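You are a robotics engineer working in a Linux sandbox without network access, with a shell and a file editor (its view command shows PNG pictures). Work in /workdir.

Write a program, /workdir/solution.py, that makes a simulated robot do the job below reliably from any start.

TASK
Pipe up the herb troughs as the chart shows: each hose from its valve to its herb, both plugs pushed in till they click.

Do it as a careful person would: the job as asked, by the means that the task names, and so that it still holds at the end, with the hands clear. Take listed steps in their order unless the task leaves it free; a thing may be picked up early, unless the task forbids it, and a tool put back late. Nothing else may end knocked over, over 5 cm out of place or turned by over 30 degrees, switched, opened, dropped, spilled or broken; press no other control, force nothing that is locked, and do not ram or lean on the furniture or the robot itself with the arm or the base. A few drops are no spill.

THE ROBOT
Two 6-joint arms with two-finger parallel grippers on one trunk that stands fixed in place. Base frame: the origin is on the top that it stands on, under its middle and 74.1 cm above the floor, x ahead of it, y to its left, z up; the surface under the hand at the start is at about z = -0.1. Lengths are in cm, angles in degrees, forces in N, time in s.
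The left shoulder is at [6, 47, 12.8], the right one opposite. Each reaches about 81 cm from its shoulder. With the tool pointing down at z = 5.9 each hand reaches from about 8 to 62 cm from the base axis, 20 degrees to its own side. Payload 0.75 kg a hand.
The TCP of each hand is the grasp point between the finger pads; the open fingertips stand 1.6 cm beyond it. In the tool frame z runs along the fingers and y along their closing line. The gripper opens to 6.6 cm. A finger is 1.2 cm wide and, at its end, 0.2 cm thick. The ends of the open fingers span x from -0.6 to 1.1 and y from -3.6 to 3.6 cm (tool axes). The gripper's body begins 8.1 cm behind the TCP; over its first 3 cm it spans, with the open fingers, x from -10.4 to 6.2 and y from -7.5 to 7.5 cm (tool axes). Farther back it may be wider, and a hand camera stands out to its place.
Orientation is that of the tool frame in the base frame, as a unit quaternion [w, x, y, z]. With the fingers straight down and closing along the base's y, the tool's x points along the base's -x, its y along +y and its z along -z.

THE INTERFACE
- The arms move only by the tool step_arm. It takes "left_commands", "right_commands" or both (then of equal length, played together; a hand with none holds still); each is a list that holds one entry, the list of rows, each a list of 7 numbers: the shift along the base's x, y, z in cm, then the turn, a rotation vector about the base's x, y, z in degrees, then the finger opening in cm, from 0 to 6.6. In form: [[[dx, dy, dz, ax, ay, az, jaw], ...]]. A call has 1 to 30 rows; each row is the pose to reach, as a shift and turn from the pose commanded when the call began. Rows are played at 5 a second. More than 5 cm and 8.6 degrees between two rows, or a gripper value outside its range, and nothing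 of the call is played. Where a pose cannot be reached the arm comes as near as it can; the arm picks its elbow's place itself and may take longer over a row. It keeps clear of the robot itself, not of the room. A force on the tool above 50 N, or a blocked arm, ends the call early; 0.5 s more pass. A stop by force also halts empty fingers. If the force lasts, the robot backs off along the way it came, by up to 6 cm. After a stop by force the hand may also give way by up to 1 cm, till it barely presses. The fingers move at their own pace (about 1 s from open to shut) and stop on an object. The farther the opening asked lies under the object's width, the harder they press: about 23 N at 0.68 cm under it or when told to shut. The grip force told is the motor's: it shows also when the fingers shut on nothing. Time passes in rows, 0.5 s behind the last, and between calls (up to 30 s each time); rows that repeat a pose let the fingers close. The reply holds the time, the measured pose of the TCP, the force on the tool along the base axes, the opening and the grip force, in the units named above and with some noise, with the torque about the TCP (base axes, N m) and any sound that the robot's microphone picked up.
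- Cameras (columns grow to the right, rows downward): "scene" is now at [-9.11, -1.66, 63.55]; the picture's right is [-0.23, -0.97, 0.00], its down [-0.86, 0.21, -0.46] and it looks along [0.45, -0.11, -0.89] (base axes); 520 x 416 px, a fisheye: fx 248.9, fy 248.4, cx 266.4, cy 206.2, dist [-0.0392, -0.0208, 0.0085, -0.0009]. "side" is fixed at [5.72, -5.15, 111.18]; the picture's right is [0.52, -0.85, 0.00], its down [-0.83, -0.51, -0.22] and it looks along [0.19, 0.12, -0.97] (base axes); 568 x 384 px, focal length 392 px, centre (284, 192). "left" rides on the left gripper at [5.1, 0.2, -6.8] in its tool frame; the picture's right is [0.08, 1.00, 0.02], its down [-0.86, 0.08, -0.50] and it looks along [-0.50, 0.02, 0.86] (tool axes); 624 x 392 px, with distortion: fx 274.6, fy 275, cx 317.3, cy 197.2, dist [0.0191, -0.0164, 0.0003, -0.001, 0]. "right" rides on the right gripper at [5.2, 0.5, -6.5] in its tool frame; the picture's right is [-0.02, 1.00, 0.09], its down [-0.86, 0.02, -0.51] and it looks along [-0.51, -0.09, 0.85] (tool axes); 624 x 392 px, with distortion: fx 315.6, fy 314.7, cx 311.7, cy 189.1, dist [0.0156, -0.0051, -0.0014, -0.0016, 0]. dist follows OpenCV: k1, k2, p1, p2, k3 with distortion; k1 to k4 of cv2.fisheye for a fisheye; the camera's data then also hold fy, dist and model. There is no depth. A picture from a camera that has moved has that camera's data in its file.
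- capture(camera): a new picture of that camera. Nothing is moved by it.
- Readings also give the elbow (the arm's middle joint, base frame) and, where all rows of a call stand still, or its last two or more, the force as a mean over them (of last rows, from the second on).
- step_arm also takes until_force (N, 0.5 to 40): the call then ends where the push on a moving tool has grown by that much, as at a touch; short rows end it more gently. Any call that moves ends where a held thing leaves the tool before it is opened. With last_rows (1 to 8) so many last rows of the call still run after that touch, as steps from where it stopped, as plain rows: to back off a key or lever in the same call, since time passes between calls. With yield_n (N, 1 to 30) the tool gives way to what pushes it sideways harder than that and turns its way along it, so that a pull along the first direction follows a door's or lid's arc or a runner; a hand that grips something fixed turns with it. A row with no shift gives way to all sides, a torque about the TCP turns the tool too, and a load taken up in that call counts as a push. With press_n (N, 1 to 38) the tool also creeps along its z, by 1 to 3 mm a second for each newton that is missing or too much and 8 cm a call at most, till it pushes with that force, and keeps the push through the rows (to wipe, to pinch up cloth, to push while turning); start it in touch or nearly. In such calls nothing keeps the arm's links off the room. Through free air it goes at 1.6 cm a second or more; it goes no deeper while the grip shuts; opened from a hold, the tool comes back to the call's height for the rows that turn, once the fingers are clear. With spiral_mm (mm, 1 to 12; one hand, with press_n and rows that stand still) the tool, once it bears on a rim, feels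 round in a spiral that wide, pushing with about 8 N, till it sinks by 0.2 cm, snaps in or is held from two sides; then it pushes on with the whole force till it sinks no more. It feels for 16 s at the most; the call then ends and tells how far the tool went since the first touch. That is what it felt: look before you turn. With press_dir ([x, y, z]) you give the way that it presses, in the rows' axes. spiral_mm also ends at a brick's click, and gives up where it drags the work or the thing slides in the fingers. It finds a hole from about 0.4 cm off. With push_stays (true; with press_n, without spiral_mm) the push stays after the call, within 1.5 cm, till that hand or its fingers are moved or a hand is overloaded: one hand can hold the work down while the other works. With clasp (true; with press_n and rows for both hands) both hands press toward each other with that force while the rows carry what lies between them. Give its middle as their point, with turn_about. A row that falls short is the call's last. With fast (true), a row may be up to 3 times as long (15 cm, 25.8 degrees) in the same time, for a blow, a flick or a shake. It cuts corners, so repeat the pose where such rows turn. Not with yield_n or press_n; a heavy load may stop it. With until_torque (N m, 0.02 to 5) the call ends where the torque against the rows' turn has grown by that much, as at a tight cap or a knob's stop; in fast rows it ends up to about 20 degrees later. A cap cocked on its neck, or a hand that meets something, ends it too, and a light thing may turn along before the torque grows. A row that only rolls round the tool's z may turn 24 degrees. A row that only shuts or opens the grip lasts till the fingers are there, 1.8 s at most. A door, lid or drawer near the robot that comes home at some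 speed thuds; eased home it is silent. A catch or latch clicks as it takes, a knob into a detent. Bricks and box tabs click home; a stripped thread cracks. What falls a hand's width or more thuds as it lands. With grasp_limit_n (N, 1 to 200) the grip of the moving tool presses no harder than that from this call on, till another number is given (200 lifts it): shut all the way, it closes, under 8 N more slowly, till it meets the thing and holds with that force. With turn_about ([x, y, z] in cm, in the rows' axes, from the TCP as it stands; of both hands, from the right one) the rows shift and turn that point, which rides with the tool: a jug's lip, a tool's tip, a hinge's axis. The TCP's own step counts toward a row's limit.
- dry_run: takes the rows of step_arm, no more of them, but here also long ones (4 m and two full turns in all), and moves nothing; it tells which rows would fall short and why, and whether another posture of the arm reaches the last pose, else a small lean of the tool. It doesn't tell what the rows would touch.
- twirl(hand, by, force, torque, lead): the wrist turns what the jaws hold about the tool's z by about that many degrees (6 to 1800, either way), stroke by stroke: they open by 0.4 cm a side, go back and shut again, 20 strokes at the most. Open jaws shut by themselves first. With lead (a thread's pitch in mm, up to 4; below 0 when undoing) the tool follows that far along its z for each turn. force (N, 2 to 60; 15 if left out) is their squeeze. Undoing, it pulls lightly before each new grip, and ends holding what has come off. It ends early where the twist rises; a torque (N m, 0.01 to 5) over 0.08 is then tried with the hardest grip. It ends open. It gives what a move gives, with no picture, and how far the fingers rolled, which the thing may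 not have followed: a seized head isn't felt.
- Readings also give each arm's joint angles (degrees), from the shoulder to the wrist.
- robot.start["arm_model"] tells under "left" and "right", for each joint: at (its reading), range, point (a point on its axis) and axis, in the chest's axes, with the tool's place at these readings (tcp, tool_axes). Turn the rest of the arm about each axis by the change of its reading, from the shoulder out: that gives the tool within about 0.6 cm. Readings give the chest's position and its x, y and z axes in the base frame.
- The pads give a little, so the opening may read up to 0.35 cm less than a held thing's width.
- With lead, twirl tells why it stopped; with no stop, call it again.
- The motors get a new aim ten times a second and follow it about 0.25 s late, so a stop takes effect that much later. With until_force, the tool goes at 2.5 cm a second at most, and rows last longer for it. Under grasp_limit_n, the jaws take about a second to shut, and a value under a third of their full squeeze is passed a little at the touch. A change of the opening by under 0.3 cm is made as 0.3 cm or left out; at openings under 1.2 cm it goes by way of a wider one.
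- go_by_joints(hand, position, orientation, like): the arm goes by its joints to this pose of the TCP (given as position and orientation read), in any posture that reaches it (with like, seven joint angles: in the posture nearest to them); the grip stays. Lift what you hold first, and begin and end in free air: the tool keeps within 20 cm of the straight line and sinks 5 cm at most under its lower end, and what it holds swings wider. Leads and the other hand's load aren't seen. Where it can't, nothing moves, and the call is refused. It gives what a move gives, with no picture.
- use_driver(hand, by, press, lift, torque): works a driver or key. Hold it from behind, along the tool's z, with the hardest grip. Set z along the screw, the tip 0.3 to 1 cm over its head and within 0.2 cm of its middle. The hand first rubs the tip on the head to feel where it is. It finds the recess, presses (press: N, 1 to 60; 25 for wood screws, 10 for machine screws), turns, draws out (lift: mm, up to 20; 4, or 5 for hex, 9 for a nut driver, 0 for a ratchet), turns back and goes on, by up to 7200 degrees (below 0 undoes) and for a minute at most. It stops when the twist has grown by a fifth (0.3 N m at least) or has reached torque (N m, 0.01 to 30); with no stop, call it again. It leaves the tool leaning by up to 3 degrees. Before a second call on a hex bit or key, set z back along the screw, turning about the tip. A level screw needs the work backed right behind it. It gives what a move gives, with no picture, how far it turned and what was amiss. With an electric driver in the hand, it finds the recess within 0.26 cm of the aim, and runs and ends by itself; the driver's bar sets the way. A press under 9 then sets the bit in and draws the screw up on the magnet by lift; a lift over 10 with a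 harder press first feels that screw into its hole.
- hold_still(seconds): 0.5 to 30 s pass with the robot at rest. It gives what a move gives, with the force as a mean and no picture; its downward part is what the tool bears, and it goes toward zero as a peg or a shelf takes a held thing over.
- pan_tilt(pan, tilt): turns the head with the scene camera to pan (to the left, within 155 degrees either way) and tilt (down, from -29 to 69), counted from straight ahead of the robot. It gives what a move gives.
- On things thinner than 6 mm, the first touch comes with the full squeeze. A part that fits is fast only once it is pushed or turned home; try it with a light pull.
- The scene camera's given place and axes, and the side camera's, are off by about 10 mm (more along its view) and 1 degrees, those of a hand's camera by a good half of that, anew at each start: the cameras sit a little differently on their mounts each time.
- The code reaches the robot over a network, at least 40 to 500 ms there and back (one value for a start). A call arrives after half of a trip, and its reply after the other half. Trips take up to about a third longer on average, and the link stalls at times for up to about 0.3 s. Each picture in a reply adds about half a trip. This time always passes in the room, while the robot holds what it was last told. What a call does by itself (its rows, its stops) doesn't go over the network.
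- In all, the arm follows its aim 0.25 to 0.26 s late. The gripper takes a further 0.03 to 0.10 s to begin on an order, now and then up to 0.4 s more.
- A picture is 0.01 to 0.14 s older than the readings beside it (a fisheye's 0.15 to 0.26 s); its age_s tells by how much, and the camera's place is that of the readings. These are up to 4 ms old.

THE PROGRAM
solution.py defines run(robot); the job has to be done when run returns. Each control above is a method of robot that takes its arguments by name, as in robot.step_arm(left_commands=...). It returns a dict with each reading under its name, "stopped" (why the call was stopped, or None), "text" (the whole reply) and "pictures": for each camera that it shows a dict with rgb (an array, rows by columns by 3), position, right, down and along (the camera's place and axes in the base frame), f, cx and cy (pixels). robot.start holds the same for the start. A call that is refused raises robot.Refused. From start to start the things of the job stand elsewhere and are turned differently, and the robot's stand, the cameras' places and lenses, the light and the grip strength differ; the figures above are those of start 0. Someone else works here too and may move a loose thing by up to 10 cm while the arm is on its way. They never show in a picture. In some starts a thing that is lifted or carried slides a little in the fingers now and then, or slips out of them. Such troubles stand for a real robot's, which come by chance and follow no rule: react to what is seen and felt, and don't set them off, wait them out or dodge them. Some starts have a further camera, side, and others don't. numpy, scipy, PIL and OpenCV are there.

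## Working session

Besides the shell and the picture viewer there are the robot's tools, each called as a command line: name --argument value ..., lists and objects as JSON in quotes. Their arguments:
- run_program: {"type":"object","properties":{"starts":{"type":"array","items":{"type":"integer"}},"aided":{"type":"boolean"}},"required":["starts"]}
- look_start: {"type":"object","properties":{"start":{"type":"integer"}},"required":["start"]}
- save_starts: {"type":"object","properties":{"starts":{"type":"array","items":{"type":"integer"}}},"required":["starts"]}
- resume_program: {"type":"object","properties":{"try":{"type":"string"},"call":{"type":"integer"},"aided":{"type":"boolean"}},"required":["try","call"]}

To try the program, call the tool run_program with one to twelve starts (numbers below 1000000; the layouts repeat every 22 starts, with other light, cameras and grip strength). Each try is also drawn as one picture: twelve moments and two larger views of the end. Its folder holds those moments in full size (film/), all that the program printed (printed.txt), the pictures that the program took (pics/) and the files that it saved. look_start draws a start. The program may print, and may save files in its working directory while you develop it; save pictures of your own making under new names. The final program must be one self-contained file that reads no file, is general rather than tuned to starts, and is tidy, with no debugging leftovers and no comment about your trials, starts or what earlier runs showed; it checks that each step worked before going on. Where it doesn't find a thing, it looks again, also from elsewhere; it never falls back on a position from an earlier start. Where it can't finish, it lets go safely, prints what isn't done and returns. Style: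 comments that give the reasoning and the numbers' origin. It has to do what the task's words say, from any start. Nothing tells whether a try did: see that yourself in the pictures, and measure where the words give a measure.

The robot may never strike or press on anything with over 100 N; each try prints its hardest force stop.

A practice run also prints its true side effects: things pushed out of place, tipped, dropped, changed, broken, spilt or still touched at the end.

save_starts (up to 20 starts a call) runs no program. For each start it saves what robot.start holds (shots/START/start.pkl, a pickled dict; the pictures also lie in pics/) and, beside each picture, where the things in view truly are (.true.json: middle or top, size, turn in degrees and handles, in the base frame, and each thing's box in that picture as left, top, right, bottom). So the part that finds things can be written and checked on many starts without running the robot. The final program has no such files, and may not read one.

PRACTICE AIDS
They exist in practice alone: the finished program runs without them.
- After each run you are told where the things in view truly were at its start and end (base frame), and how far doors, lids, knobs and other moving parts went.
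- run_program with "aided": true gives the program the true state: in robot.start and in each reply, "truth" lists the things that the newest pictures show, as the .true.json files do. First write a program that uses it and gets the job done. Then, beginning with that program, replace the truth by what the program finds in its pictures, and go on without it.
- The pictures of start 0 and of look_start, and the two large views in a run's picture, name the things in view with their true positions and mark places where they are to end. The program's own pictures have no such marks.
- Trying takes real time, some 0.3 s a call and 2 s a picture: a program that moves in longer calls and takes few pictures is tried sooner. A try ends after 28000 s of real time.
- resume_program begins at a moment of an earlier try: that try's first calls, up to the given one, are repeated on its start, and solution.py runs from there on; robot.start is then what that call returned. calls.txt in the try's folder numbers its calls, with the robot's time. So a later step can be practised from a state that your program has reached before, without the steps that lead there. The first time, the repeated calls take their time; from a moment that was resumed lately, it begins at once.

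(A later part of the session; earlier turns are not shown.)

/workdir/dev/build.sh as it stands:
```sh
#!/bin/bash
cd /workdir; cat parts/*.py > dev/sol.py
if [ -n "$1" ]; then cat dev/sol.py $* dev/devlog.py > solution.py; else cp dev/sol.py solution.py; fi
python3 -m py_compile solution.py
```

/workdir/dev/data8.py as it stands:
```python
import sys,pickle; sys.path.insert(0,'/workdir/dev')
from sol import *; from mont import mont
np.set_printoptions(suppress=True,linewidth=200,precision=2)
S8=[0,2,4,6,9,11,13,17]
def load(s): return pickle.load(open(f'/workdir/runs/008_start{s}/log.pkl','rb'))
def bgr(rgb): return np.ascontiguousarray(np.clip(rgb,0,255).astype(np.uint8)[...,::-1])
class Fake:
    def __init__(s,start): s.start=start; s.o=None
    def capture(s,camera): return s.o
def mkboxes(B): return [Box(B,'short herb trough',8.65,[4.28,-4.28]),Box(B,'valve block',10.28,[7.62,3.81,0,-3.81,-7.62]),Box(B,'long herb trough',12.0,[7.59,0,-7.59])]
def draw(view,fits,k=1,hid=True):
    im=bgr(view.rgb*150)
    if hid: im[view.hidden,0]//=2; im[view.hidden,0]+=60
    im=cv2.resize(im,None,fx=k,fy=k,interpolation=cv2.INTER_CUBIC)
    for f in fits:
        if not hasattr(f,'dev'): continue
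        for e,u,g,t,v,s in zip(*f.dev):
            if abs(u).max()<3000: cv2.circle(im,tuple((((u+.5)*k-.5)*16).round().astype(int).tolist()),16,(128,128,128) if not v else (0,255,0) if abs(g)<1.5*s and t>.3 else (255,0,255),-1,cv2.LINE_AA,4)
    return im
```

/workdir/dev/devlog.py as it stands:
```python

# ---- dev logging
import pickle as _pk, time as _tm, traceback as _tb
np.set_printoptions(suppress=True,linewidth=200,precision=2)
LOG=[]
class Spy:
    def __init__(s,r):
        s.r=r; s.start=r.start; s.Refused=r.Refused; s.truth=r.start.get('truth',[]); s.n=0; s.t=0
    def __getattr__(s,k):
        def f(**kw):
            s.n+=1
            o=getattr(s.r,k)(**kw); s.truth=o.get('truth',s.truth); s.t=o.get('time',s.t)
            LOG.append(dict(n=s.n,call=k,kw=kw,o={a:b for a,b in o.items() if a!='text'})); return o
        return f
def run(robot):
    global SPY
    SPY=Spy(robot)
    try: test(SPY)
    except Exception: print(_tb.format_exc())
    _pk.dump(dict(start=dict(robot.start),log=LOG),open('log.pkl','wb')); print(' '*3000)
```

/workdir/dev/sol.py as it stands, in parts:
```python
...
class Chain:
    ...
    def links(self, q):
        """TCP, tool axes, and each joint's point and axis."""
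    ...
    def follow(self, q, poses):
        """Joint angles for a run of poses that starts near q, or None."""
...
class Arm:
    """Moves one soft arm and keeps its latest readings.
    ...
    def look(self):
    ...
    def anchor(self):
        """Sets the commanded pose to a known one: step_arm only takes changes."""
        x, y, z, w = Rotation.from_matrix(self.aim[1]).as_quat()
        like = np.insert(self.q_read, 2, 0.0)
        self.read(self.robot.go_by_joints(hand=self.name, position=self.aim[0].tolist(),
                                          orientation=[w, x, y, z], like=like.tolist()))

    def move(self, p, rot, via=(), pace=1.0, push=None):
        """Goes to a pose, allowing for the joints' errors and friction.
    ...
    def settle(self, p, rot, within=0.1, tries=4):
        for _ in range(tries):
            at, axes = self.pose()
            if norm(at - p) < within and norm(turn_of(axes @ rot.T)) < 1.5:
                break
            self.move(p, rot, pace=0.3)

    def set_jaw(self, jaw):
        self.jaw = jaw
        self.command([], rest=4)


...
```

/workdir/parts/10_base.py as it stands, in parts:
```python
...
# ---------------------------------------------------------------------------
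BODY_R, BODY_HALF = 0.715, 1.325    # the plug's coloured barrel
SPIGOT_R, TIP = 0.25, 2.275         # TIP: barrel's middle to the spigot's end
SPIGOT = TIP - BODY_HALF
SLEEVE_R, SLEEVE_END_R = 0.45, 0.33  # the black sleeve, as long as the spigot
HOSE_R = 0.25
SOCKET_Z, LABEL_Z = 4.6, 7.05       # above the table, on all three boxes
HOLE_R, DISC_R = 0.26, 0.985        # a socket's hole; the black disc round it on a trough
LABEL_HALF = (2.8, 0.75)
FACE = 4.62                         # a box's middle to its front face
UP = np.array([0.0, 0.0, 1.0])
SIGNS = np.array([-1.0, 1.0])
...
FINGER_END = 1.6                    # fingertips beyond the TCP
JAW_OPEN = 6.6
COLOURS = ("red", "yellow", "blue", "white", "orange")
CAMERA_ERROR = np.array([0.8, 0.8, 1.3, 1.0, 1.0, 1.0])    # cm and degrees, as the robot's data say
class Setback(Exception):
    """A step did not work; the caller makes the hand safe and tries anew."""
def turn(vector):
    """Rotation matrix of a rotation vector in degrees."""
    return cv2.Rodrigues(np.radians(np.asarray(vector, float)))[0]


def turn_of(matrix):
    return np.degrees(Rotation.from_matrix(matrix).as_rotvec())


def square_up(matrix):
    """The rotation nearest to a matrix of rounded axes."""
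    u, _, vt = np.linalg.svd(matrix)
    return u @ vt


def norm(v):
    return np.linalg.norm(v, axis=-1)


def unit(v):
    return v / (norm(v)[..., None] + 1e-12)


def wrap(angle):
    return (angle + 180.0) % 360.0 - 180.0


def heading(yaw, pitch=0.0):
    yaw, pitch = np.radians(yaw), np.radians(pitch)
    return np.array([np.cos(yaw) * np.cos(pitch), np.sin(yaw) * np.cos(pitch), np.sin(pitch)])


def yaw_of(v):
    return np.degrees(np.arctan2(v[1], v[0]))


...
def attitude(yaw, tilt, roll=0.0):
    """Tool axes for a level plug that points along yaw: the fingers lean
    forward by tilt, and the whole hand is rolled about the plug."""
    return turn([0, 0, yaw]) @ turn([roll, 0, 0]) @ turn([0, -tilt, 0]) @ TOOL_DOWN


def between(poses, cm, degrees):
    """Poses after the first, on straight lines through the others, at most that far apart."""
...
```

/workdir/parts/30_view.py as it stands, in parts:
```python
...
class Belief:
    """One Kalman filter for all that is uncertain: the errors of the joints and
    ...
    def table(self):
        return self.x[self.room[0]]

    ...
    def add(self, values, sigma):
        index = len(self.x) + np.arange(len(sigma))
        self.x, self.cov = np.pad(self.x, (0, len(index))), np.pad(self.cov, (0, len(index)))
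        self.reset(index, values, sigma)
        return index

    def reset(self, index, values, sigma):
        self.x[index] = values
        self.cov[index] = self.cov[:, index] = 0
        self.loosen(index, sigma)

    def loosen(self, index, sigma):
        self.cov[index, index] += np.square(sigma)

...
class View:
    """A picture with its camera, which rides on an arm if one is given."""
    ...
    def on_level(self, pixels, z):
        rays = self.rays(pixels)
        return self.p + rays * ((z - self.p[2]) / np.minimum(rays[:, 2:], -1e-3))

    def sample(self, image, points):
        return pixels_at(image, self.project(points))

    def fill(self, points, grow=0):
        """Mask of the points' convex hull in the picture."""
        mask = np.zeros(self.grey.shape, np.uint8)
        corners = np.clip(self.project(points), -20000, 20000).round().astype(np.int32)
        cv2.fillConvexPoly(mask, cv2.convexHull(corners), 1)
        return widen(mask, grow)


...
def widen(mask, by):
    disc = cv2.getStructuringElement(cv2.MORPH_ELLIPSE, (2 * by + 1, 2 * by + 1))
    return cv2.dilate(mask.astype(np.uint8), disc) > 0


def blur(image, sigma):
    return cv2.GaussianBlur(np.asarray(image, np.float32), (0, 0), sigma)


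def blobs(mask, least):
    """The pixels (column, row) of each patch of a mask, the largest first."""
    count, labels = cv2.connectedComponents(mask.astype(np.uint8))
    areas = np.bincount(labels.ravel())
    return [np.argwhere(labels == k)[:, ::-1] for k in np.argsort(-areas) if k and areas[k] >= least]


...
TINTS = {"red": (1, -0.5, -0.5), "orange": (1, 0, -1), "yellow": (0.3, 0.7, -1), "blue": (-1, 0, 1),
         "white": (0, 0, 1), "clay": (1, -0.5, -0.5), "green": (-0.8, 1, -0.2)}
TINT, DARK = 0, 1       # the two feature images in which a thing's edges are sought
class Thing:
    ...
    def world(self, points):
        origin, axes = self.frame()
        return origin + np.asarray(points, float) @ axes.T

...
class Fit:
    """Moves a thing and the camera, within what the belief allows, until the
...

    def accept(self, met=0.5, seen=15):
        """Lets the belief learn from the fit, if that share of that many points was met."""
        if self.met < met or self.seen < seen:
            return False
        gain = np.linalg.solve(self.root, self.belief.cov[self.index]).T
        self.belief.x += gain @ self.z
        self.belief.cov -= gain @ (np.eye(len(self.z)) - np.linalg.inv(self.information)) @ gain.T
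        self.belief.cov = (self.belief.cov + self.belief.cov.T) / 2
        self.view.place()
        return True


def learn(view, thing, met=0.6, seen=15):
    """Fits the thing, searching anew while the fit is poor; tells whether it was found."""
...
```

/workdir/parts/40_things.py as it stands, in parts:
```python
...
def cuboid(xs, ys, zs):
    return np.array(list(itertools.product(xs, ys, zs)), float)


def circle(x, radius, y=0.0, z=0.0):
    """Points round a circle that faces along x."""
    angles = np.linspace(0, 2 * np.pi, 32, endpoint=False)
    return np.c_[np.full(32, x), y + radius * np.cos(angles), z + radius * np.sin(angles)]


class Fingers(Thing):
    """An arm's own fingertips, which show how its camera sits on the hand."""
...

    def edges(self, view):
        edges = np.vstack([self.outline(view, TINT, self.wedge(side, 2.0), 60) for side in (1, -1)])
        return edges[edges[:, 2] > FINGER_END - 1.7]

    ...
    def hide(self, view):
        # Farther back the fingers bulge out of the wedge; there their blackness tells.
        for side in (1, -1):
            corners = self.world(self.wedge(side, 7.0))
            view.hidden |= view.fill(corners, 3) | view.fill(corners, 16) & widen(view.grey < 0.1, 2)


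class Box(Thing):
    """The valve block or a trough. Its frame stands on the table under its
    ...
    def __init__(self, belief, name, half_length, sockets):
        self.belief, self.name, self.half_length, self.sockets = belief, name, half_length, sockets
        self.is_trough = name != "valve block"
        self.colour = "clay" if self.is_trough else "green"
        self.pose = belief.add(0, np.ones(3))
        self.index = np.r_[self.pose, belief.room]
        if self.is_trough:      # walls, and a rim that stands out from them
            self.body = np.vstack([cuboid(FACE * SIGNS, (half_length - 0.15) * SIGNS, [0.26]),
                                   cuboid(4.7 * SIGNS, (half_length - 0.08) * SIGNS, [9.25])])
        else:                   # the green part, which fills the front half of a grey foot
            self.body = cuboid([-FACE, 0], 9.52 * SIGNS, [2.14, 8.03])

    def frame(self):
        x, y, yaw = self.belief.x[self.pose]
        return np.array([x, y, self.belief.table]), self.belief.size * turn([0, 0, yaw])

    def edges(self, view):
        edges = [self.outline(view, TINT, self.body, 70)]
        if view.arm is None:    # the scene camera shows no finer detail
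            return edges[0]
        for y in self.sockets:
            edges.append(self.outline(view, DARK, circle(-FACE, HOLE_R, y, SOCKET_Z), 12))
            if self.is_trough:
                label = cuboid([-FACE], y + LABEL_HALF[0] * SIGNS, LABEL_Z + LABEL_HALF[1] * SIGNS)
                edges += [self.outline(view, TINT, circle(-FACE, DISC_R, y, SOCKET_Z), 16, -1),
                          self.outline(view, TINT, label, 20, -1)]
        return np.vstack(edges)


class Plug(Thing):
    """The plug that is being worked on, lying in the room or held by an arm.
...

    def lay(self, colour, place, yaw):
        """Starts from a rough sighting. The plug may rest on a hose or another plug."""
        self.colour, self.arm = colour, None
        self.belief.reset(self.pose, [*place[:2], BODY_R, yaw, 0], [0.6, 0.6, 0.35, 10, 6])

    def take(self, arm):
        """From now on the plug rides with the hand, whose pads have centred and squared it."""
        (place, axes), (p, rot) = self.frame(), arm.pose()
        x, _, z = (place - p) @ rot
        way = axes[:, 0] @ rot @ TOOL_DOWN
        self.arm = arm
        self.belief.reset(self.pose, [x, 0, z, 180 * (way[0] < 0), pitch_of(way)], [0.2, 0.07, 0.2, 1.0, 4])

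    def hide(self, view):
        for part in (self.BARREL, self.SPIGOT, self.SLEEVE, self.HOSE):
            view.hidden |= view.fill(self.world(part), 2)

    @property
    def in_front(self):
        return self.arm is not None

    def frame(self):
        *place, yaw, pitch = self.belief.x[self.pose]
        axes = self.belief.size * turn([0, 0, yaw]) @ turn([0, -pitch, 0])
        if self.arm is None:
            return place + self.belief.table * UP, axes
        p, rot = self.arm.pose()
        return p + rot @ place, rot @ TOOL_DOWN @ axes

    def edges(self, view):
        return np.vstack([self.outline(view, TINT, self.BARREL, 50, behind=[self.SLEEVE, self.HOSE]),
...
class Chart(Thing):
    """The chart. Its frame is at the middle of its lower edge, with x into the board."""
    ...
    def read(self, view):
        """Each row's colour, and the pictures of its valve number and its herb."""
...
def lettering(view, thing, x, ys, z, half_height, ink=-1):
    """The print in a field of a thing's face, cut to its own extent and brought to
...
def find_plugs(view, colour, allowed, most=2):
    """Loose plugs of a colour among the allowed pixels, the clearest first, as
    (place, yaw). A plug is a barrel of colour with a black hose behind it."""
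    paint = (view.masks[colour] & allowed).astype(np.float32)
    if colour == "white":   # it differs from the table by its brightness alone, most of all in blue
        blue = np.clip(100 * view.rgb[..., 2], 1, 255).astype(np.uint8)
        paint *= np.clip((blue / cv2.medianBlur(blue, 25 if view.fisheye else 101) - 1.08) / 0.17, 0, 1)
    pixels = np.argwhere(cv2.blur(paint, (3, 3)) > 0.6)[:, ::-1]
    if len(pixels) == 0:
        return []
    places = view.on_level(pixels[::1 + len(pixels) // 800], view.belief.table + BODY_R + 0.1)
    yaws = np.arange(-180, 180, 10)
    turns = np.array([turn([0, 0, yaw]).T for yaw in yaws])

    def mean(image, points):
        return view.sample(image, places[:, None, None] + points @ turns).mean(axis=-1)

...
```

View /workdir/view/a.png

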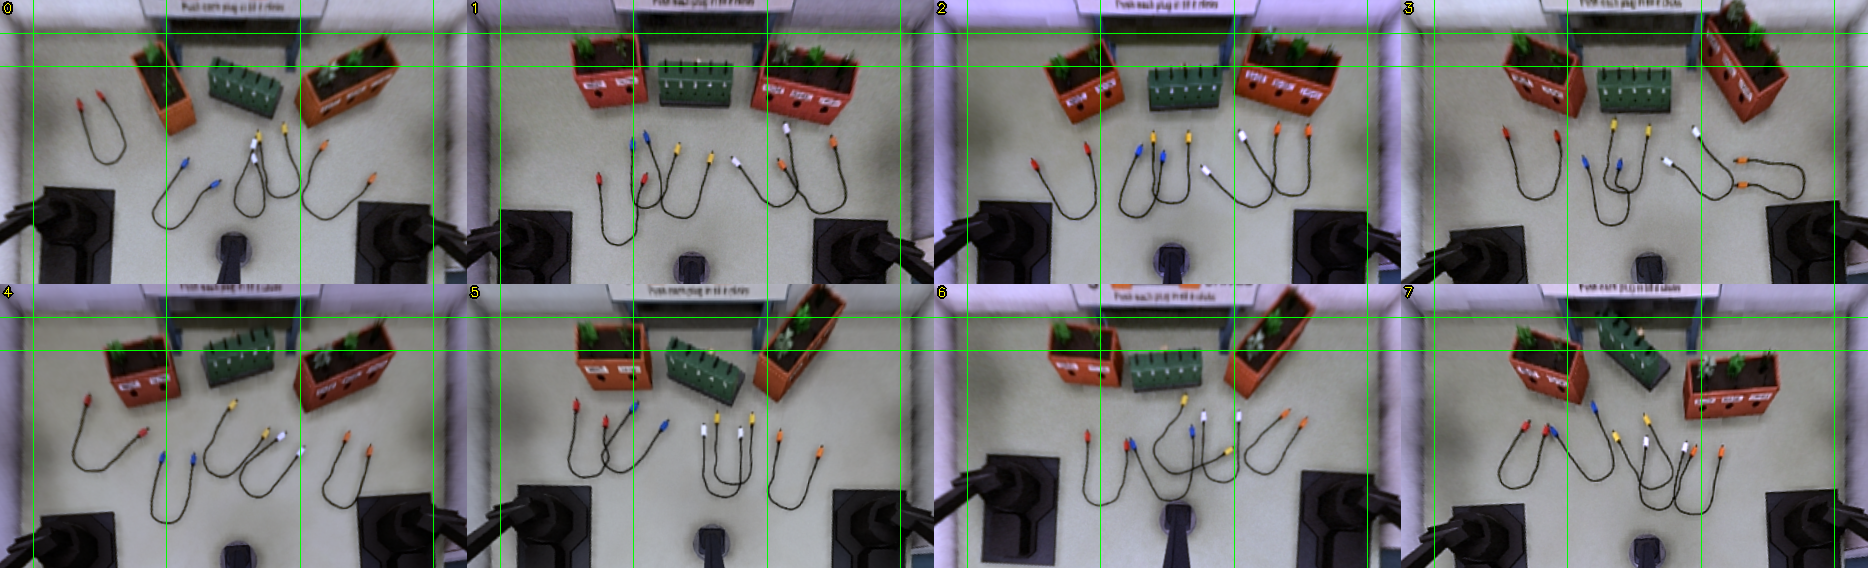

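```bash
cd /workdir && python3 - <<'E'
s=open('parts/40_things.py').read()
a=s.index("    paint = (view.masks[colour] & allowed)"); b=s.index("    pixels = np.argwhere(cv2.blur(paint")
s=s[:a]+'''    mask, tint = view.masks[colour] & allowed, view.rgb @ np.float32(TINTS[colour])
    if colour == "white":   # it differs from the table round it by its brightness alone, most of all in blue
        window = (21, 21) if view.fisheye else (121, 121)
        around = cv2.blur(mask * tint, window) / (cv2.blur(np.float32(mask), window) + 1e-3)
        tint = 2.5 * (tint / (around + 1e-3) - 1.1)
    paint = mask * np.clip(tint / 0.5, 0, 1)
'''+s[b:]
s=s.replace('''        self.pose = belief.add(0, np.ones(3))
        self.index = np.r_[self.pose, belief.room]
        if self.is_trough:      # walls, and a rim that stands out from them
''','''        self.pose = belief.add(0, np.ones(3))
        self.index = np.r_[self.pose, belief.room]
        self.filled, self.labels = set(), {}        # by the socket's y
        if self.is_trough:      # walls, and a rim that stands out from them
''')
s=s.replace('''                                   cuboid(4.7 * SIGNS, (half_length - 0.08) * SIGNS, [9.25])])
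''','''                                   cuboid(4.7 * SIGNS, (half_length - 0.08) * SIGNS, [9.25])])
            plants = [cuboid([-3, 3], y + 3 * SIGNS, [9, 14]) for y in sockets]
            self.bulk = [cuboid(4.7 * SIGNS, half_length * SIGNS, [0, 9.3]), *plants]
''')
s=s.replace('''9.52 * SIGNS, [2.14, 8.03])
''','''9.52 * SIGNS, [2.14, 8.03])
            handles = cuboid([-4.0, -0.4], 8.5 * SIGNS, [8, 10])
            self.bulk = [self.body, cuboid(4.8 * SIGNS, half_length * SIGNS, [0, 2.2]), handles]
''')
s=s.replace('''            edges.append(self.outline(view, DARK, circle(-FACE, HOLE_R, y, SOCKET_Z), 12))
            if self.is_trough:
                label = cuboid([-FACE], y + LABEL_HALF[0] * SIGNS, LABEL_Z + LABEL_HALF[1] * SIGNS)
                edges += [self.outline(view, TINT, circle(-FACE, DISC_R, y, SOCKET_Z), 16, -1),
                          self.outline(view, TINT, label, 20, -1)]
        return np.vstack(edges)
''','''            if y not in self.filled:
                edges.append(self.outline(view, DARK, circle(-FACE, HOLE_R, y, SOCKET_Z), 12))
            if y not in self.filled and self.is_trough:
                edges.append(self.outline(view, TINT, circle(-FACE, DISC_R, y, SOCKET_Z), 20, -1))
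            if self.is_trough:
                label = cuboid([-FACE], y + LABEL_HALF[0] * SIGNS, LABEL_Z + LABEL_HALF[1] * SIGNS)
                edges.append(self.outline(view, TINT, label, 24, -1))
        return np.vstack(edges)

    def locate(self, view, allowed):
        """Looks for the box afresh among the allowed pixels of a scene picture."""
        patches = blobs(widen(view.masks[self.colour] & allowed, 2), 300)[:2]
        before, sigma, guesses = self.belief.x[self.pose].copy(), [2.5, 2.5, 14], []
        for pixels, yaw in itertools.product(patches, range(-60, 61, 30)):
            place = view.on_level(pixels, self.belief.table + 5).mean(axis=0)
            self.belief.reset(self.pose, [*(place - self.body[:, 0].mean() * heading(yaw))[:2], yaw], sigma)
            fit = Fit(view, self)
            guesses.append((fit.met, *fit.values(self.pose)))
        self.belief.reset(self.pose, max(guesses)[1:] if guesses else before, sigma)
        return learn(view, self)

    def read_labels(self, view):
        for y in set(self.sockets) - set(self.labels):
            half, ink = ((2.65, 0.65), -1) if self.is_trough else ((0.8, 0.75), 1)
            label = lettering(view, self, -FACE, y - half[0] * SIGNS, LABEL_Z, half[1], ink)
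            if label is not None:
                self.labels[y] = label
''')
s=s.replace('''    def edges(self, view):
        edges = [self.outline(view, TINT, self.body, 70)]''','''    @property
    def yaw(self):
        return self.belief.x[self.pose[2]]

    def edges(self, view):
        edges = [self.outline(view, TINT, self.body, 70)]''')
s=s.replace('''    def lay(self, colour, place, yaw):
        """Starts from a rough sighting. The plug may rest on a hose or another plug."""
        self.colour, self.arm = colour, None
        self.belief.reset(self.pose, [*place[:2], BODY_R, yaw, 0], [0.6, 0.6, 0.35, 10, 6])
''','''    def expect(self, colour, place, yaw, sigma=(0.6, 0.6, 0.4, 10, 5)):
        """Starts from a rough sighting. The plug may rest on a hose or another plug."""
        self.colour, self.arm = colour, None
        self.belief.reset(self.pose, [*(place - self.belief.table * UP), yaw, 0], sigma)
''')
open('parts/40_things.py','w').write(s)
s=open('parts/30_view.py').read()
s=s.replace('''    def accept(self''','''    def values(self, index):
        """What the fit makes of some of the belief's entries."""
        x = self.belief.x.copy()
        x[self.index] = self.prior + self.root @ self.z
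        return x[index]

    def accept(self''')
open('parts/30_view.py','w').write(s)
s=open('parts/10_base.py').read()
s=s.replace("BODY_R, BODY_HALF = 0.715, 1.325 ","BODY_R, BODY_HALF = 0.69, 1.28   ").replace("SPIGOT = TIP - BODY_HALF\n","").replace("0.45, 0.33 ","0.44, 0.33 ")
open('parts/10_base.py','w').write(s)
E
cat > parts/50_plan.py <<'E'
# ---------------------------------------------------------------------------
# Choosing postures and ways that keep clear of the room
# ---------------------------------------------------------------------------
# Balls (x, y, z, radius; tool frame) that cover the nearly shut hand: fingers
# and their rail, then motor, camera, the bracket opposite it, and the wrist.
HAND = np.array([[x, y * side, z, r] for side in (1, -1) for x, y, z, r in
                 [(0.1, 0.9, 1.1, 0.65), (0, 1.3, -1, 1.3), (0, 2, -3.5, 2.2), (0, 2.5, -6, 2.7), (0, 5.3, -9, 2.9)]]
                + [[0, 0, -11, 3.5], [5.3, 0, -7.6, 1.7], [-6.5, 0, -11.5, 2.7], [-9.5, 0, -12, 3.0],
                   [0, 0, -15, 3.5], [0, 0, -19, 4.3]])
# The way back from a plug (tool frame): along it the camera keeps the plug in
# sight above the fingertips, and at its end they are above the fitted hoses.
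AWAY = np.array([-1.9, 0.0, -8.8])
CARRY = 3.0     # a carried plug's height above the sockets


def ramp(value, low, high):
    return np.clip((value - low) / (high - low), 0, 1)


def backed(pose, share=1.0):
    return pose[0] + share * pose[1] @ AWAY, pose[1]


def grip_pose(place, yaw, tilt, roll=0.0):
    """The hand's pose for a level plug. The fingertips reach down to half a
    millimetre above its underside, and the pads cross it a little ahead of its
    middle, which leaves the spigot less leverage to tip it in the grip."""
    sin, cos = np.sin(np.radians(tilt)), np.cos(np.radians(tilt))
    height = FINGER_END * cos + max(0.6 * sin, -0.4 * sin) - BODY_R + 0.05
    offset = turn([0, 0, yaw]) @ turn([roll, 0, 0]) @ [0.25 - height * sin / cos, 0, height]
    return place + offset, attitude(yaw, tilt, roll)


class Planner:
    """Rates postures, and finds ways between them."""

    def __init__(self, boxes, chart):
        self.boxes, self.chart = boxes, chart

    def obstacles(self):
        """Origins, axes, lower and upper corners of the blocks to keep out of."""
        origin, axes = self.chart.frame()
        level = origin, turn([0, 0, yaw_of(axes[:, 0])])
        # The chart stands in the middle of a niche 122 cm wide, on two feet.
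        blocks = [((origin, axes), cuboid([-0.3, 30], 22 * SIGNS, [-0.7, 31])),
                  (level, cuboid([14, 40], [-70, 70], [-20, 90])),
                  ((np.zeros(3), np.eye(3)), cuboid([-12, 5], [-5, 5], [-5, 75]))]      # the robot's post
        for side in (1, -1):
            blocks += [(level, cuboid([-90, 40], [60 * side, 90 * side], [-20, 90])),
                       (level, cuboid([-1.5, 14], [16 * side, 18.5 * side], [-20, -11]))]
        blocks += [((box.frame()[0], turn([0, 0, box.yaw])), part * box.belief.size)
                   for box in self.boxes for part in box.bulk]
        return [np.array(column) for column in zip(*[(*frame, c.min(axis=0), c.max(axis=0)) for frame, c in blocks])]

    def gaps(self, points):
        origins, axes, low, high = self.obstacles()
        local = np.einsum("nbi,bij->nbj", points[:, None] - origins, axes)
        return norm(local - np.clip(local, low, high)).min(axis=1)

    def strain(self, arm, track):
        """0 for easy postures, a few units for awkward ones, inf for impossible ones."""
        if track is None or (abs(track - arm.chain.range.mean(axis=1)) > np.ptp(arm.chain.range, axis=1) / 2 - 6).any():
            return np.inf
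        centres, stretch = [], 0.0
        for q in track:
            tcp, tool, joints, _ = arm.chain.links(q)
            centres += [tcp + HAND[:, :3] @ tool.T, np.linspace(joints[4], joints[2], 6)]
            stretch = max(stretch, norm(joints[4] - joints[1]))
        radii = np.r_[HAND[:, 3], np.full(5, 3.5), 6.0]     # forearm and elbow
        room = self.gaps(np.vstack(centres)).reshape(len(track), -1).min(axis=0) / radii
        if room.min() < 1 or stretch > 59.7:                # the wrist gets 60.6 cm from the shoulder
            return np.inf
        straight_wrist = ramp(abs(track[:, 4]).min(), 22, 4)    # there its rolling joints must spin
        return (2 * ramp(room[radii > 2].min(), 1.5, 1) + 2 * ramp(stretch, 56, 60) + 4 * straight_wrist ** 2
                + ramp(abs(track[:, 3]).max(), 100, 170))

    def rate(self, arm, poses):
        """The strain of a short run of poses, in the posture with the wrist bent down."""
        shoulder, (p, rot) = arm.chain.points[0], poses[0]
        swing = wrap(yaw_of(p - 20 * rot[:, 2] - shoulder) - yaw_of(arm.chain.tcp - shoulder))
        q = arm.chain.at + [swing * arm.chain.axes[0, 2], 0, 0, 0, 0, 0]
        lead_in = arm.chain.follow(q, between([arm.chain.pose(q), poses[0]], 15, 25))
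        if lead_in is None:
            return np.inf
        return self.strain(arm, arm.chain.follow(wrap(lead_in[-1]), poses))

    def route(self, arm, goal):
        """Poses to pass on the way to the goal: none if the straight line is
        free, else the shortest detour. Height counts double, since lifting a
        plug drags its hose about. None if there is no way."""
        (p0, r0), (p1, r1) = arm.pose(), goal
        halfway = turn(turn_of(r1 @ r0.T) / 2) @ r0
        middles = (p0 + p1) / 2 + cuboid([6, 0, -6, -12, -20], [-16, -8, 0, 8, 16], [0, 6, 13])
        detour = norm(middles - p0) + norm(middles - p1) + middles[:, 2]
        middles = middles[np.argsort(detour)]
        high = [np.r_[p[:2], max(p[2], 22.0)] for p in (p0, p1)]
        options = [[], *([(middle, halfway)] for middle in middles), [(high[0], r0), (high[1], r1)],
                   [(high[0], r0), ((high[0] + high[1]) / 2, attitude(0, 0)), (high[1], r1)]]
        for via in options:
            track = arm.chain.follow(arm.q, between([(p0, r0), *via, goal], 3.0, 6.0))
            # The first step is excused: the hand may start close to something.
            if track is not None and abs(np.diff([arm.q, *track], axis=0)).max() < 35:
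                if self.strain(arm, track[len(track) > 1:]) < np.inf:
                    return via
        return None

    def go(self, arm, goal):
        via = self.route(arm, goal)
        if via is None:
            raise Setback(f"the {arm.name} arm finds no free way")
        arm.move(*goal, via=via)


E
cat > parts/60_job.py <<'E'
# ---------------------------------------------------------------------------
# The job
# ---------------------------------------------------------------------------
class End:
    """One of the ten connections to make."""

    def __init__(self, colour, box, y):
        self.colour, self.box, self.y = colour, box, y
        self.setbacks = self.misses = 0

    def __str__(self):
        return f"the {self.colour} plug at the {self.box.name}"

    @property
    def done(self):
        return self.y in self.box.filled

    def seat(self, depth=SEATED):
        """Where the barrel's middle is when the spigot's end is that deep in the socket."""
        return self.box.world([depth - TIP - FACE, self.y, SOCKET_Z])


class Job:
    JAW = 2.4       # 5 mm beside the barrel; wider jaws scoop up neighbouring hoses
    TWIST = 15      # degrees either way while a plug is worked in
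    STANDOFF = -4.0

    def __init__(self, robot):
        self.robot, self.belief = robot, Belief()
        self.arms = [Arm(robot, name, self.belief) for name in ("left", "right")]
        self.head = self.belief.add(0, CAMERA_ERROR)
        self.troughs = [Box(self.belief, "long trough", 12.0, (7.59, 0.0, -7.59)),
                        Box(self.belief, "short trough", 8.65, (4.28, -4.28))]
        self.block = Box(self.belief, "valve block", 10.3, (7.62, 3.81, 0.0, -3.81, -7.62))
        self.boxes = [*self.troughs, self.block]
        self.chart, self.plug = Chart(self.belief), Plug(self.belief)
        self.planner = Planner(self.boxes, self.chart)
        self.ends, self.scene = [], None

    # -- Looking round ------------------------------------------------------
    @staticmethod
    def rest_pose(arm, tilt=10):
        """High and to the side, out of the scene camera's and the other arm's way."""
        return np.array([32.0, 38.0 * arm.side, 28.0]), attitude(0, tilt)

    def park(self, arm):
        goal = self.rest_pose(arm)
        via = self.planner.route(arm, goal)
        arm.move(*goal, via=[backed(arm.pose(), 1.5)] if via is None else via)

    def find_fingers(self, arm):
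        """Learns how the hand's camera sits, from the fingertips against the table."""
        for jaw in (JAW_OPEN, self.JAW):
            arm.set_jaw(jaw)
            for tilt in (-15, -25, -5):
                arm.move(*self.rest_pose(arm, tilt))
                if learn(arm.look(), Fingers(arm), met=0.8):
                    break

    def table_top(self, view):
        """The pixels in which something may stand on the table."""
        origin, axes = self.chart.frame()
        along = np.linspace(-57, 57, 9)
        outline = np.vstack([cuboid([3 - origin[0]], along, [-Chart.RAISED]), cuboid([12], along, [-6])])
        board = self.chart.world(cuboid([0], np.linspace(-22, 22, 5), [0, 31]))
        return view.fill(origin + outline @ turn([0, 0, yaw_of(axes[:, 0])]).T) & ~view.fill(board, 1)

    def open_ground(self, view):
        """The pixels in which a loose plug may lie."""
        allowed = ~view.hidden if view.arm else self.table_top(view)
        parts = [box.world(part) for box in self.boxes for part in box.bulk]
        parts += [self.chart.world(cuboid([0, 12], [15 * side, 19.5 * side], [-13.5, 0])) for side in (1, -1)]
        parts += [end.seat() + 1.15 * Plug.BARREL @ end.box.frame()[1].T for end in self.ends if end.done]
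        for corners in parts:
            if ((corners - view.p) @ view.rot[:, 2]).min() > 1:
                allowed = allowed & ~view.fill(corners, 2)
        return allowed

    def look_over(self):
        """Takes a scene picture, and finds anew any box that is not where it was."""
        view = self.scene = View(self.robot.capture(camera="scene")["pictures"]["scene"], self.belief, self.head)
        if Fit(view, self.chart).met < 0.6 and not self.chart.locate(view):
            raise Setback("the chart is not to be seen")
        allowed = self.table_top(view)
        for box in self.boxes:
            if Fit(view, box).met < 0.8 and not box.locate(view, allowed):
                raise Setback(f"the {box.name} is not to be seen")
            allowed &= ~view.fill(box.world(np.vstack(box.bulk)), 1)

    def look_at(self, arm, point, yaw, tilt, distance):
        """A picture with the point in its upper half, where no finger is; taken
        as nearly from the given direction as the arm can manage."""
        sight = arm.camera[0] + distance * unit(np.array([-0.25, 0.0, 1.0]))
        changes = cuboid([0, -15, 15, -30, 30], [0, 10, -10, -20], [0])
        for more_yaw, more_tilt, _ in changes[np.argsort(norm(changes), kind="stable")]:
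            rot = attitude(yaw + more_yaw, tilt + more_tilt)
            goal = point - rot @ sight, rot
            via = self.planner.route(arm, goal) if self.planner.rate(arm, [goal]) < 1.2 else None
            if via is not None:
                arm.move(*goal, via=via)
                return arm.look()
        return None

    def survey(self, arm, box):
        """Measures a box from several sides, which also calibrates the arm, and reads its labels."""
        found = 0
        for y, yaw, tilt, distance in [(0, 0, 35, 26), (3, 15, 42, 20), (-3, -15, 30, 20),
                                       (0, 0, 45, 30), (6, 0, 35, 22), (-6, 0, 35, 22)]:
            view = self.look_at(arm, box.world([-FACE, y, LABEL_Z]), box.yaw + yaw, tilt, distance)
            if view and learn(view, box, met=0.7, seen=60):
                box.read_labels(view)
                found += 1
            if found >= 3 and len(box.labels) == len(box.sockets):
                return
        if not found or len(box.labels) < len(box.sockets):
            raise Setback(f"the labels on the {box.name} cannot be read")

    def prepare(self):
        """Finds the chart and the boxes, and works out which plug goes where."""
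        for arm in self.arms:
            arm.move(*self.rest_pose(arm))
            arm.anchor()
            self.find_fingers(arm)
            arm.move(*self.rest_pose(arm))
        self.robot.pan_tilt(pan=0, tilt=52)     # shows the chart and the whole table
        self.robot.hold_still(seconds=0.5)      # the fisheye's pictures lag
        self.look_over()
        colours, digits, words = self.chart.read(self.scene)
        for arm in self.arms:
            for box in self.boxes:
                if box is self.block or box.frame()[0][1] * arm.side > 0:
                    self.survey(arm, box)
            self.park(arm)
        # The chart's numbers and words are matched with those on the boxes as pictures.
        for prints, boxes in ((digits, [self.block]), (words, self.troughs)):
            sockets = [(box, y) for box in boxes for y in box.sockets]
            likeness = [[printed @ box.labels[y] for box, y in sockets] for printed in prints]
            matches = linear_sum_assignment(likeness, maximize=True)[1]
            self.ends += [End(colour, *sockets[k]) for colour, k in zip(colours, matches)]

    # -- Choosing what to do next -------------------------------------------
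    def clutter(self, place, yaw):
        """How much lies where the fingers come down beside a plug, from 0 to 1."""
        spots = place + cuboid(np.linspace(-1.5, 1.5, 5), [-1.8, -1.3, 1.3, 1.8], [0]) @ turn([0, 0, yaw]).T
        return np.clip(0.8 - self.scene.sample(self.scene.rgb.min(axis=2), spots), 0, 0.4).mean() / 0.4

    def candidates(self):
        """(end, place, yaw) for the loose plugs in sight, the most promising first."""
        options, allowed = [], self.open_ground(self.scene)
        for colour in COLOURS:
            ends = sorted((e for e in self.ends if e.colour == colour and not e.done), key=lambda e: e.seat()[1])
            plugs = find_plugs(self.scene, colour, allowed, len(ends))
            # The right plug goes to the right socket, so that the hose gets no loop.
            plugs.sort(key=lambda plug: plug[0][1])
            if len(plugs) == 1:
                ends.sort(key=lambda e: norm(e.seat() - plugs[0][0]))
            for end, (place, yaw, _) in zip(ends, plugs):
                # Short carries disturb least, and plugs near the boxes would be
                # covered by later hoses. A hose that is begun gets finished.
                cost = norm(end.seat() - place) + 40 * self.clutter(place, yaw) + 15 * len(ends) + 12 * end.setbacks
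                options.append((cost, end, place, yaw))
        return [option[1:] for option in sorted(options, key=lambda option: option[0])]

    def best_roll(self, arm, end, tilt):
        """(strain, roll): rolling the hand about the plug brings the wrist nearer
        to the shoulder, or away from a neighbour."""
        def strain(roll):
            at = [(self.STANDOFF, CARRY, roll), (SEATED, 0, roll - self.TWIST), (SEATED, 0, roll + self.TWIST)]
            poses = [grip_pose(end.seat(depth) + lift * UP, end.box.yaw, tilt, r) for depth, lift, r in at]
            return self.planner.rate(arm, poses) + (roll / 25) ** 2

        return min((strain(roll), roll) for roll in (0, -10, 10, -20, 20, -30, 30))

    def grip_strain(self, arm, place, yaw, tilt):
        pose = grip_pose(place, yaw, tilt)
        return self.planner.rate(arm, [backed(pose), backed(pose, 0.5), pose])

    def plan(self, end, place, yaw):
        """(arm, tilt) of a grip that serves both for picking the plug up and for pushing it in."""
        options = []
        # At 35 degrees the camera sights well along the plug, and the fingers still clear the table.
        for arm, tilt in itertools.product(self.arms, (35, 28, 42, 21, 14, 49)):
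            strain = self.grip_strain(arm, place, yaw, tilt) + ((tilt - 35) / 14) ** 2
            if strain < np.inf:
                far = norm(end.seat() - arm.chain.points[1]) / 30
                options.append((strain + self.best_roll(arm, end, tilt)[0] + far, arm, tilt))
        best = min(options, key=lambda option: option[0], default=[np.inf])
        return best[1:] if best[0] < 10 else None

    # -- Handling a plug ----------------------------------------------------
    def grip_is_sound(self):
        """The pads reach under the plug's axis, and stop short of its front."""
        (place, axes), (p, rot) = self.plug.frame(), self.plug.arm.pose()
        toe, heel = (p + np.array([[-0.4, 0, FINGER_END], [0.6, 0, FINGER_END]]) @ rot.T - place) @ axes
        return (toe[2] + heel[2]) / 2 < -0.03 and toe[0] < 1.4 and heel[0] > -1.1

    def check_grip(self, arm, view, slip=1.0):
        """Measures how the plug sits in the fingers; it may have slid."""
        if arm.opening < 1.0:
            raise Setback("the plug is not in the fingers")
        self.belief.loosen(self.plug.pose, slip * np.array([0.08, 0.01, 0.08, 0.3, 3]))
        if not learn(view, self.plug, met=0.65):
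            self.belief.loosen(self.plug.pose, [0.3, 0.05, 0.3, 2, 12])
            if not learn(view, self.plug, met=0.5):
                raise Setback("the plug is not to be seen in the fingers")
        self.plug.hide(view)

    def pick(self, arm, colour, place, yaw, tilt):
        """Takes the plug that was sighted at place, and lifts it."""
        def grip():
            at, axes = self.plug.frame()
            at[2] = max(at[2], self.belief.table + BODY_R - 0.35)   # the table is known to about 3 mm
            return grip_pose(at, yaw_of(axes[:, 0]), tilt)

        arm.jaw = self.JAW
        self.planner.go(arm, backed(grip_pose(place, yaw, tilt)))
        view = arm.look()
        near = view.fill(place + cuboid([-5, 5], [-5, 5], [0])) & self.open_ground(view)
        for at, way, _ in sorted(find_plugs(view, colour, near), key=lambda plug: norm(plug[0] - place)):
            self.plug.expect(colour, at, way)
            if learn(view, self.plug, met=0.55):
                break
        else:
            raise Setback("the plug is not where it was seen")
        at, axes = self.plug.frame()
        if self.grip_strain(arm, at, yaw_of(axes[:, 0]), tilt) == np.inf:
            raise Setback("the plug cannot be taken as it lies")
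        for share in (0.55, 0.28):
            arm.move(*backed(grip(), share), pace=0.5)
            if not learn(arm.look(), self.plug, met=0.5):
                raise Setback("the plug has moved")
        arm.settle(*backed(grip(), 0.22), tries=3)
        for _ in range(2):
            arm.move(*grip(), pace=0.25, push=np.zeros(3))
            learn(arm.look(), self.plug, met=0.5)
            if abs(arm.pose()[0][2] - grip()[0][2]) < 0.1:
                break
        arm.set_jaw(0)
        self.plug.take(arm)
        if not 1.0 < arm.opening < 1.6:
            raise Setback("the fingers did not shut on the plug alone")
        p, rot = arm.pose()
        arm.move(p + 2.5 * UP, rot, pace=0.5)
        self.check_grip(arm, arm.look())
        if not self.grip_is_sound():
            raise Setback("the plug sits badly in the fingers")
        arm.move(p + (SOCKET_Z + CARRY - BODY_R) * UP, rot)

    def plug_pose(self, place, yaw, roll=0.0):
        """The hand's pose that brings the held plug there, level."""
        (at, axes), (p, rot) = self.plug.frame(), self.plug.arm.pose()
        change = turn([0, 0, yaw]) @ turn([roll, 0, 0]) @ square_up(axes).T
        return place + change @ (p - at), change @ rot

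    def sight_socket(self, arm, end, slip=0.4, shove=0.02):
        """Measures plug and box in one picture. Returns the spigot's end from the
        socket's mouth (in, left, up), or None if the box was not made out."""
        view = arm.look()
        self.check_grip(arm, view, slip)
        self.belief.loosen(end.box.pose, shove * np.array([1, 1, 5]))
        if not learn(view, end.box, met=0.5):
            return None
        return (self.plug.world([TIP, 0, 0]) - end.seat(TIP)) @ turn([0, 0, end.box.yaw])

    def line_up(self, arm, end, roll):
        """Brings the spigot to the socket's mouth. The plug hides the socket for the
        last 1.5 cm; there the rest of the box's face guides it."""
        # After a miss, aim a little off: the height is the least certain.
        aside = turn([0, 0, end.box.yaw]) @ [(0, 0, 0), (0, 0, 0.17), (0, 0, -0.17), (0, 0.17, 0), (0, -0.17, 0)][end.misses % 5]
        for depth in (-3.5, -2.3, -1.3, -0.7):
            arm.move(*self.plug_pose(end.seat(depth) + aside, end.box.yaw, roll), pace=0.4)
            if self.sight_socket(arm, end) is None and depth < -2:
                if self.sight_socket(arm, end, shove=0.5) is None:
                    raise Setback("the socket is not where it was")
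        if not self.grip_is_sound():
            raise Setback("the plug has slid in the fingers")
        arm.settle(*self.plug_pose(end.seat(-0.5) + aside, end.box.yaw, roll), within=0.08, tries=3)
        return self.plug_pose(end.seat(0) + aside, end.box.yaw, roll), end.seat(TIP) + aside

    def work_in(self, arm, end, roll):
        """Twists the plug to and fro under a light push until it clicks. A straight
        push would take about 15 N, and the boxes slide away at 5 to 14 N."""
        (p, rot), mouth = self.line_up(arm, end, roll)
        axis, entered = heading(end.box.yaw), False
        arm.heard.clear()
        for step, depth in enumerate(np.arange(-0.15, 2.2, 0.15)):
            twists = [turn(axis * way * (self.TWIST if depth > 0.35 else 6)) for way in (1, -1)]
            via = [(mouth + depth * axis + twist @ (p - mouth), twist @ rot) for twist in twists]
            # Bearing down on the spigot, once it is in, holds the light box on the table.
            push = np.clip(10 * depth, 0, 4) * axis - 4 * entered * UP
            arm.move(p + depth * axis, rot, via=via, push=push)
            if any("snap" in sound or "click" in sound for sound in arm.heard):
                return True
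            if step > 2:
                tip = self.sight_socket(arm, end, slip=1.0, shove=0.1)
                if tip is not None and (norm(tip[1:]) > 0.55 or depth > 1.1 and tip[0] < 0.15):
                    break
                entered = entered or depth > 0.85 or tip is not None and tip[0] > 0.3
        at, axes = arm.pose()
        arm.move(at - 3 * axis, axes, pace=0.3, push=np.zeros(3))
        end.misses += 1
        return False

    def let_go(self, arm):
        arm.move(*arm.pose(), push=np.zeros(3))     # ease off first, or the hand would jump
        arm.set_jaw(self.JAW + 0.2)
        self.plug.arm = None
        arm.move(*backed(arm.pose(), 0.8), via=[backed(arm.pose(), 0.15)], pace=0.6, push=np.zeros(3))

    def connect(self, arm, end):
        """Carries the held plug to its socket and pushes it home."""
        strain, roll = self.best_roll(arm, end, -self.belief.x[self.plug.pose[4]])
        if strain == np.inf:
            raise Setback("the socket cannot be reached with this grip")
        self.planner.go(arm, self.plug_pose(end.seat(self.STANDOFF) + CARRY * UP, end.box.yaw, roll))
        self.sight_socket(arm, end, slip=1.5, shove=0.1)
        for _ in range(3):
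            if self.work_in(arm, end, roll):
                end.box.filled.add(end.y)
                self.let_go(arm)
                return
        raise Setback("the plug did not click")

    def lay_down(self, arm, end):
        """Puts the held plug on a free spot from which it can be taken well for its socket."""
        here = self.plug.frame()[0]
        if arm.opening > 0.8 and here[2] > self.belief.table + 3.8:
            spots = here * [1, 1, 0] + cuboid(range(-21, 22, 3), range(-21, 22, 3), [self.belief.table + BODY_R + 0.2])
            yaw = end.box.yaw / 2
            cost = 0.5 * norm(spots - end.seat(-12)) + 0.3 * norm(spots - here) + 40 * ramp(self.planner.gaps(spots), 8, 2)
            cost += [40 * (self.clutter(spot, yaw) + self.clutter(spot, yaw + 90)) for spot in spots]
            for spot in spots[np.argsort(cost)[:60]]:
                p, rot = self.plug_pose(spot, yaw)
                above = p + (SOCKET_Z + CARRY - BODY_R) * UP, rot
                via = self.planner.route(arm, above) if self.planner.rate(arm, [above, (p, rot)]) < 3 else None
                if via is not None:
                    arm.move(*above, via=via)
                    break
        if arm.opening > 0.8:
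            p, rot = arm.pose()
            arm.move(np.r_[p[:2], self.belief.table + 2.0], rot, pace=0.5, push=np.zeros(3))
        self.let_go(arm)

    def work(self):
        for _ in range(40):
            self.look_over()
            options = self.candidates()
            if all(end.done for end in self.ends) or not options:
                return
            for end, place, yaw in options:
                plan = self.plan(end, place, yaw)
                if plan:
                    break
            else:
                return
            arm, tilt = plan
            try:
                self.pick(arm, end.colour, place, yaw, tilt)
                self.connect(arm, end)
            except Setback as setback:
                print(f"{end}: {setback}")
                end.setbacks += 1
                if self.plug.arm:
                    self.lay_down(arm, end)
                else:
                    arm.move(*backed(arm.pose(), 0.5))
            self.park(arm)


E
dev/build.sh; cat > dev/o_plan.py <<'E'
import sys,time; sys.path.insert(0,'dev')
from data8 import *
for s in S8:
    D=load(s); tr=D['log'][-1]; rb=Fake(pickle.load(open(f'shots/{s}/start.pkl','rb'))); J=Job(rb); t0=time.time()
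    rb.o=[e for e in D['log'][:-1] if e['kind']=='cap' and e['tag']=='top'][0]['o']; J.look_over()
    print(s,*[J.belief.x[b.pose]-np.r_[t['centre'][:2],wrap(t['yaw']+90)] for b in J.boxes for k,t in tr['T'].items() if k[0]==b.name[0]],f'{time.time()-t0:.1f}')
    l,sh,v=J.boxes
    J.ends=[End(c,v,y) for c,y in zip(COLOURS,v.sockets)]+[End(c,*e) for c,e in zip(COLOURS,[(sh,-4.28),(l,7.59),(sh,4.28),(l,0.),(l,-7.59)])]
    o='  '
    for e,p,y in J.candidates():
        pl=J.plan(e,p,y); o+=f' {e.colour[0]}{e.box.name[0]}:'+(f'{pl[0].name[0]}{pl[1]}/{J.grip_strain(pl[0],p,y,pl[1]):.1f}/%.1f/%d'%J.best_roll(pl[0],e,pl[1]) if pl else 'NONE')
    print(o,f'{time.time()-t0:.1f}')
E
python3 dev/o_plan.py
```

```text
Traceback (most recent call last):
  File "/workdir/dev/o_plan.py", line 2, in <module>
    from data8 import *
  File "/workdir/dev/data8.py", line 2, in <module>
    from sol import *; from mont import mont
    ^^^^^^^^^^^^^^^^^
  File "/workdir/dev/sol.py", line 991, in <module>
    class End:
  File "/workdir/dev/sol.py", line 1005, in End
    def seat(self, depth=SEATED):
                         ^^^^^^
NameError: name 'SEATED' is not defined
```

```bash
cd /workdir && sed -i 's/^HOSE_R = 0.25/HOSE_R = 0.25\nSEATED = 0.9                        # how deep the spigot is when it clicks/' parts/10_base.py && dev/build.sh && python3 dev/o_plan.py
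```

```text
0 [1.42 1.06 0.47] [0.78 1.22 1.31] [1.04 1.28 0.16] 1.1
   yl:r35/0.1/0.4/0 yv:l35/1.0/0.6/20 ov:r35/0.0/0.0/0 ol:r49/0.0/0.7/20 bs:l35/0.0/0.2/-10 wv:l35/0.0/0.0/0 bv:l28/0.0/0.0/0 rs:l42/0.3/0.2/-10 rv:l28/0.0/1.9/30 wl:r28/0.0/0.1/0 3.7
2 [0.09 0.6  0.28] [-0.49  0.48  1.52] [-0.24  0.48  0.33] 1.1
   wl:r28/0.2/0.0/0 yv:l35/0.0/0.1/0 ol:r28/1.0/0.2/-10 bs:l35/0.0/0.2/10 bv:l42/0.0/0.2/-10 wv:r28/0.0/0.5/10 yl:r35/0.0/0.0/0 rv:l35/0.0/0.0/0 rs:l42/0.0/0.0/0 ov:r28/1.6/0.0/0 3.4
4 [-0.49 -0.88 -0.68] [-0.24 -0.97 -0.53] [-0.4  -0.86 -0.41] 1.0
   ol:r28/1.7/0.2/-10 yv:r42/0.0/0.0/0 wl:r28/0.4/0.1/0 wv:r28/0.0/0.0/0 bv:r35/0.0/0.0/0 ov:r35/0.0/0.0/0 yl:r42/0.0/0.2/10 bs:l35/0.0/0.0/0 rv:l35/0.0/0.0/0 rs:l49/0.0/0.0/0 3.5
6 [ 0.13 -1.22  0.69] [-0.28 -1.35 -0.29] [-0.12 -1.36  0.8 ] 1.0
   yv:NONE wl:r28/0.1/0.2/10 wv:r28/0.1/0.2/10 ol:r35/0.0/0.0/0 bv:l42/0.0/0.2/-10 rv:l35/0.0/0.0/0 rs:l35/0.0/0.2/0 bs:l35/0.0/0.1/0 yl:NONE ov:r35/0.0/0.0/0 3.4
9 [-0.84  0.64  0.39] [-1.3   0.68  0.21] [-1.12  0.76  0.75] 1.0
   yv:l42/0.3/1.5/-30 bs:l35/0.0/0.2/10 ol:r21/1.8/1.1/0 wv:r35/0.0/0.2/-10 wl:r28/0.0/0.2/0 yl:r28/0.0/0.2/0 bv:l42/0.0/3.2/-30 rv:l35/0.0/0.6/-20 rs:l28/0.1/0.2/0 ov:r35/0.0/1.4/-30 3.4
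11 [-1.78 -2.31 -0.95] [-0.42 -2.35 -0.88] [-1.2  -2.15 -1.38] 1.1
   wv:l35/0.0/0.0/0 bs:l28/0.6/0.2/10 yv:l35/0.0/0.2/10 bv:l28/0.2/0.0/0 yl:r28/0.0/0.2/10 ov:r35/0.0/0.2/10 rs:l21/0.0/1.0/0 rv:l35/0.3/1.4/20 wl:r35/0.0/0.2/10 ol:r42/0.3/0.0/0 3.7
13 [-0.15  0.35 -0.15] [ 0.21  0.31 -0.62] [ 0.02  0.21 -0.28] 1.0
   wv:r35/0.0/0.0/0 bv:l28/0.0/0.0/0 rs:l35/0.0/0.2/10 yv:l35/0.0/0.0/0 wl:r35/0.0/0.2/10 ol:r42/0.2/0.4/0 yl:r28/0.0/0.2/0 ov:r35/0.0/0.0/0 rv:l35/0.0/0.0/0 bs:l28/0.0/0.3/10 3.7
17 [0.23 1.75 0.93] [-0.81  1.87  1.45] [-0.36  2.1   0.38] 1.0
   ol:r35/0.0/0.4/-10 rs:l28/0.2/0.1/0 yl:r35/0.0/0.0/0 bv:l28/0.0/0.2/10 wv:l35/0.0/0.2/10 wl:r35/0.0/0.2/-10 yv:l28/0.0/1.4/30 ov:l35/0.3/0.0/0 bs:l35/0.0/0.4/0 rv:NONE 3.8
```

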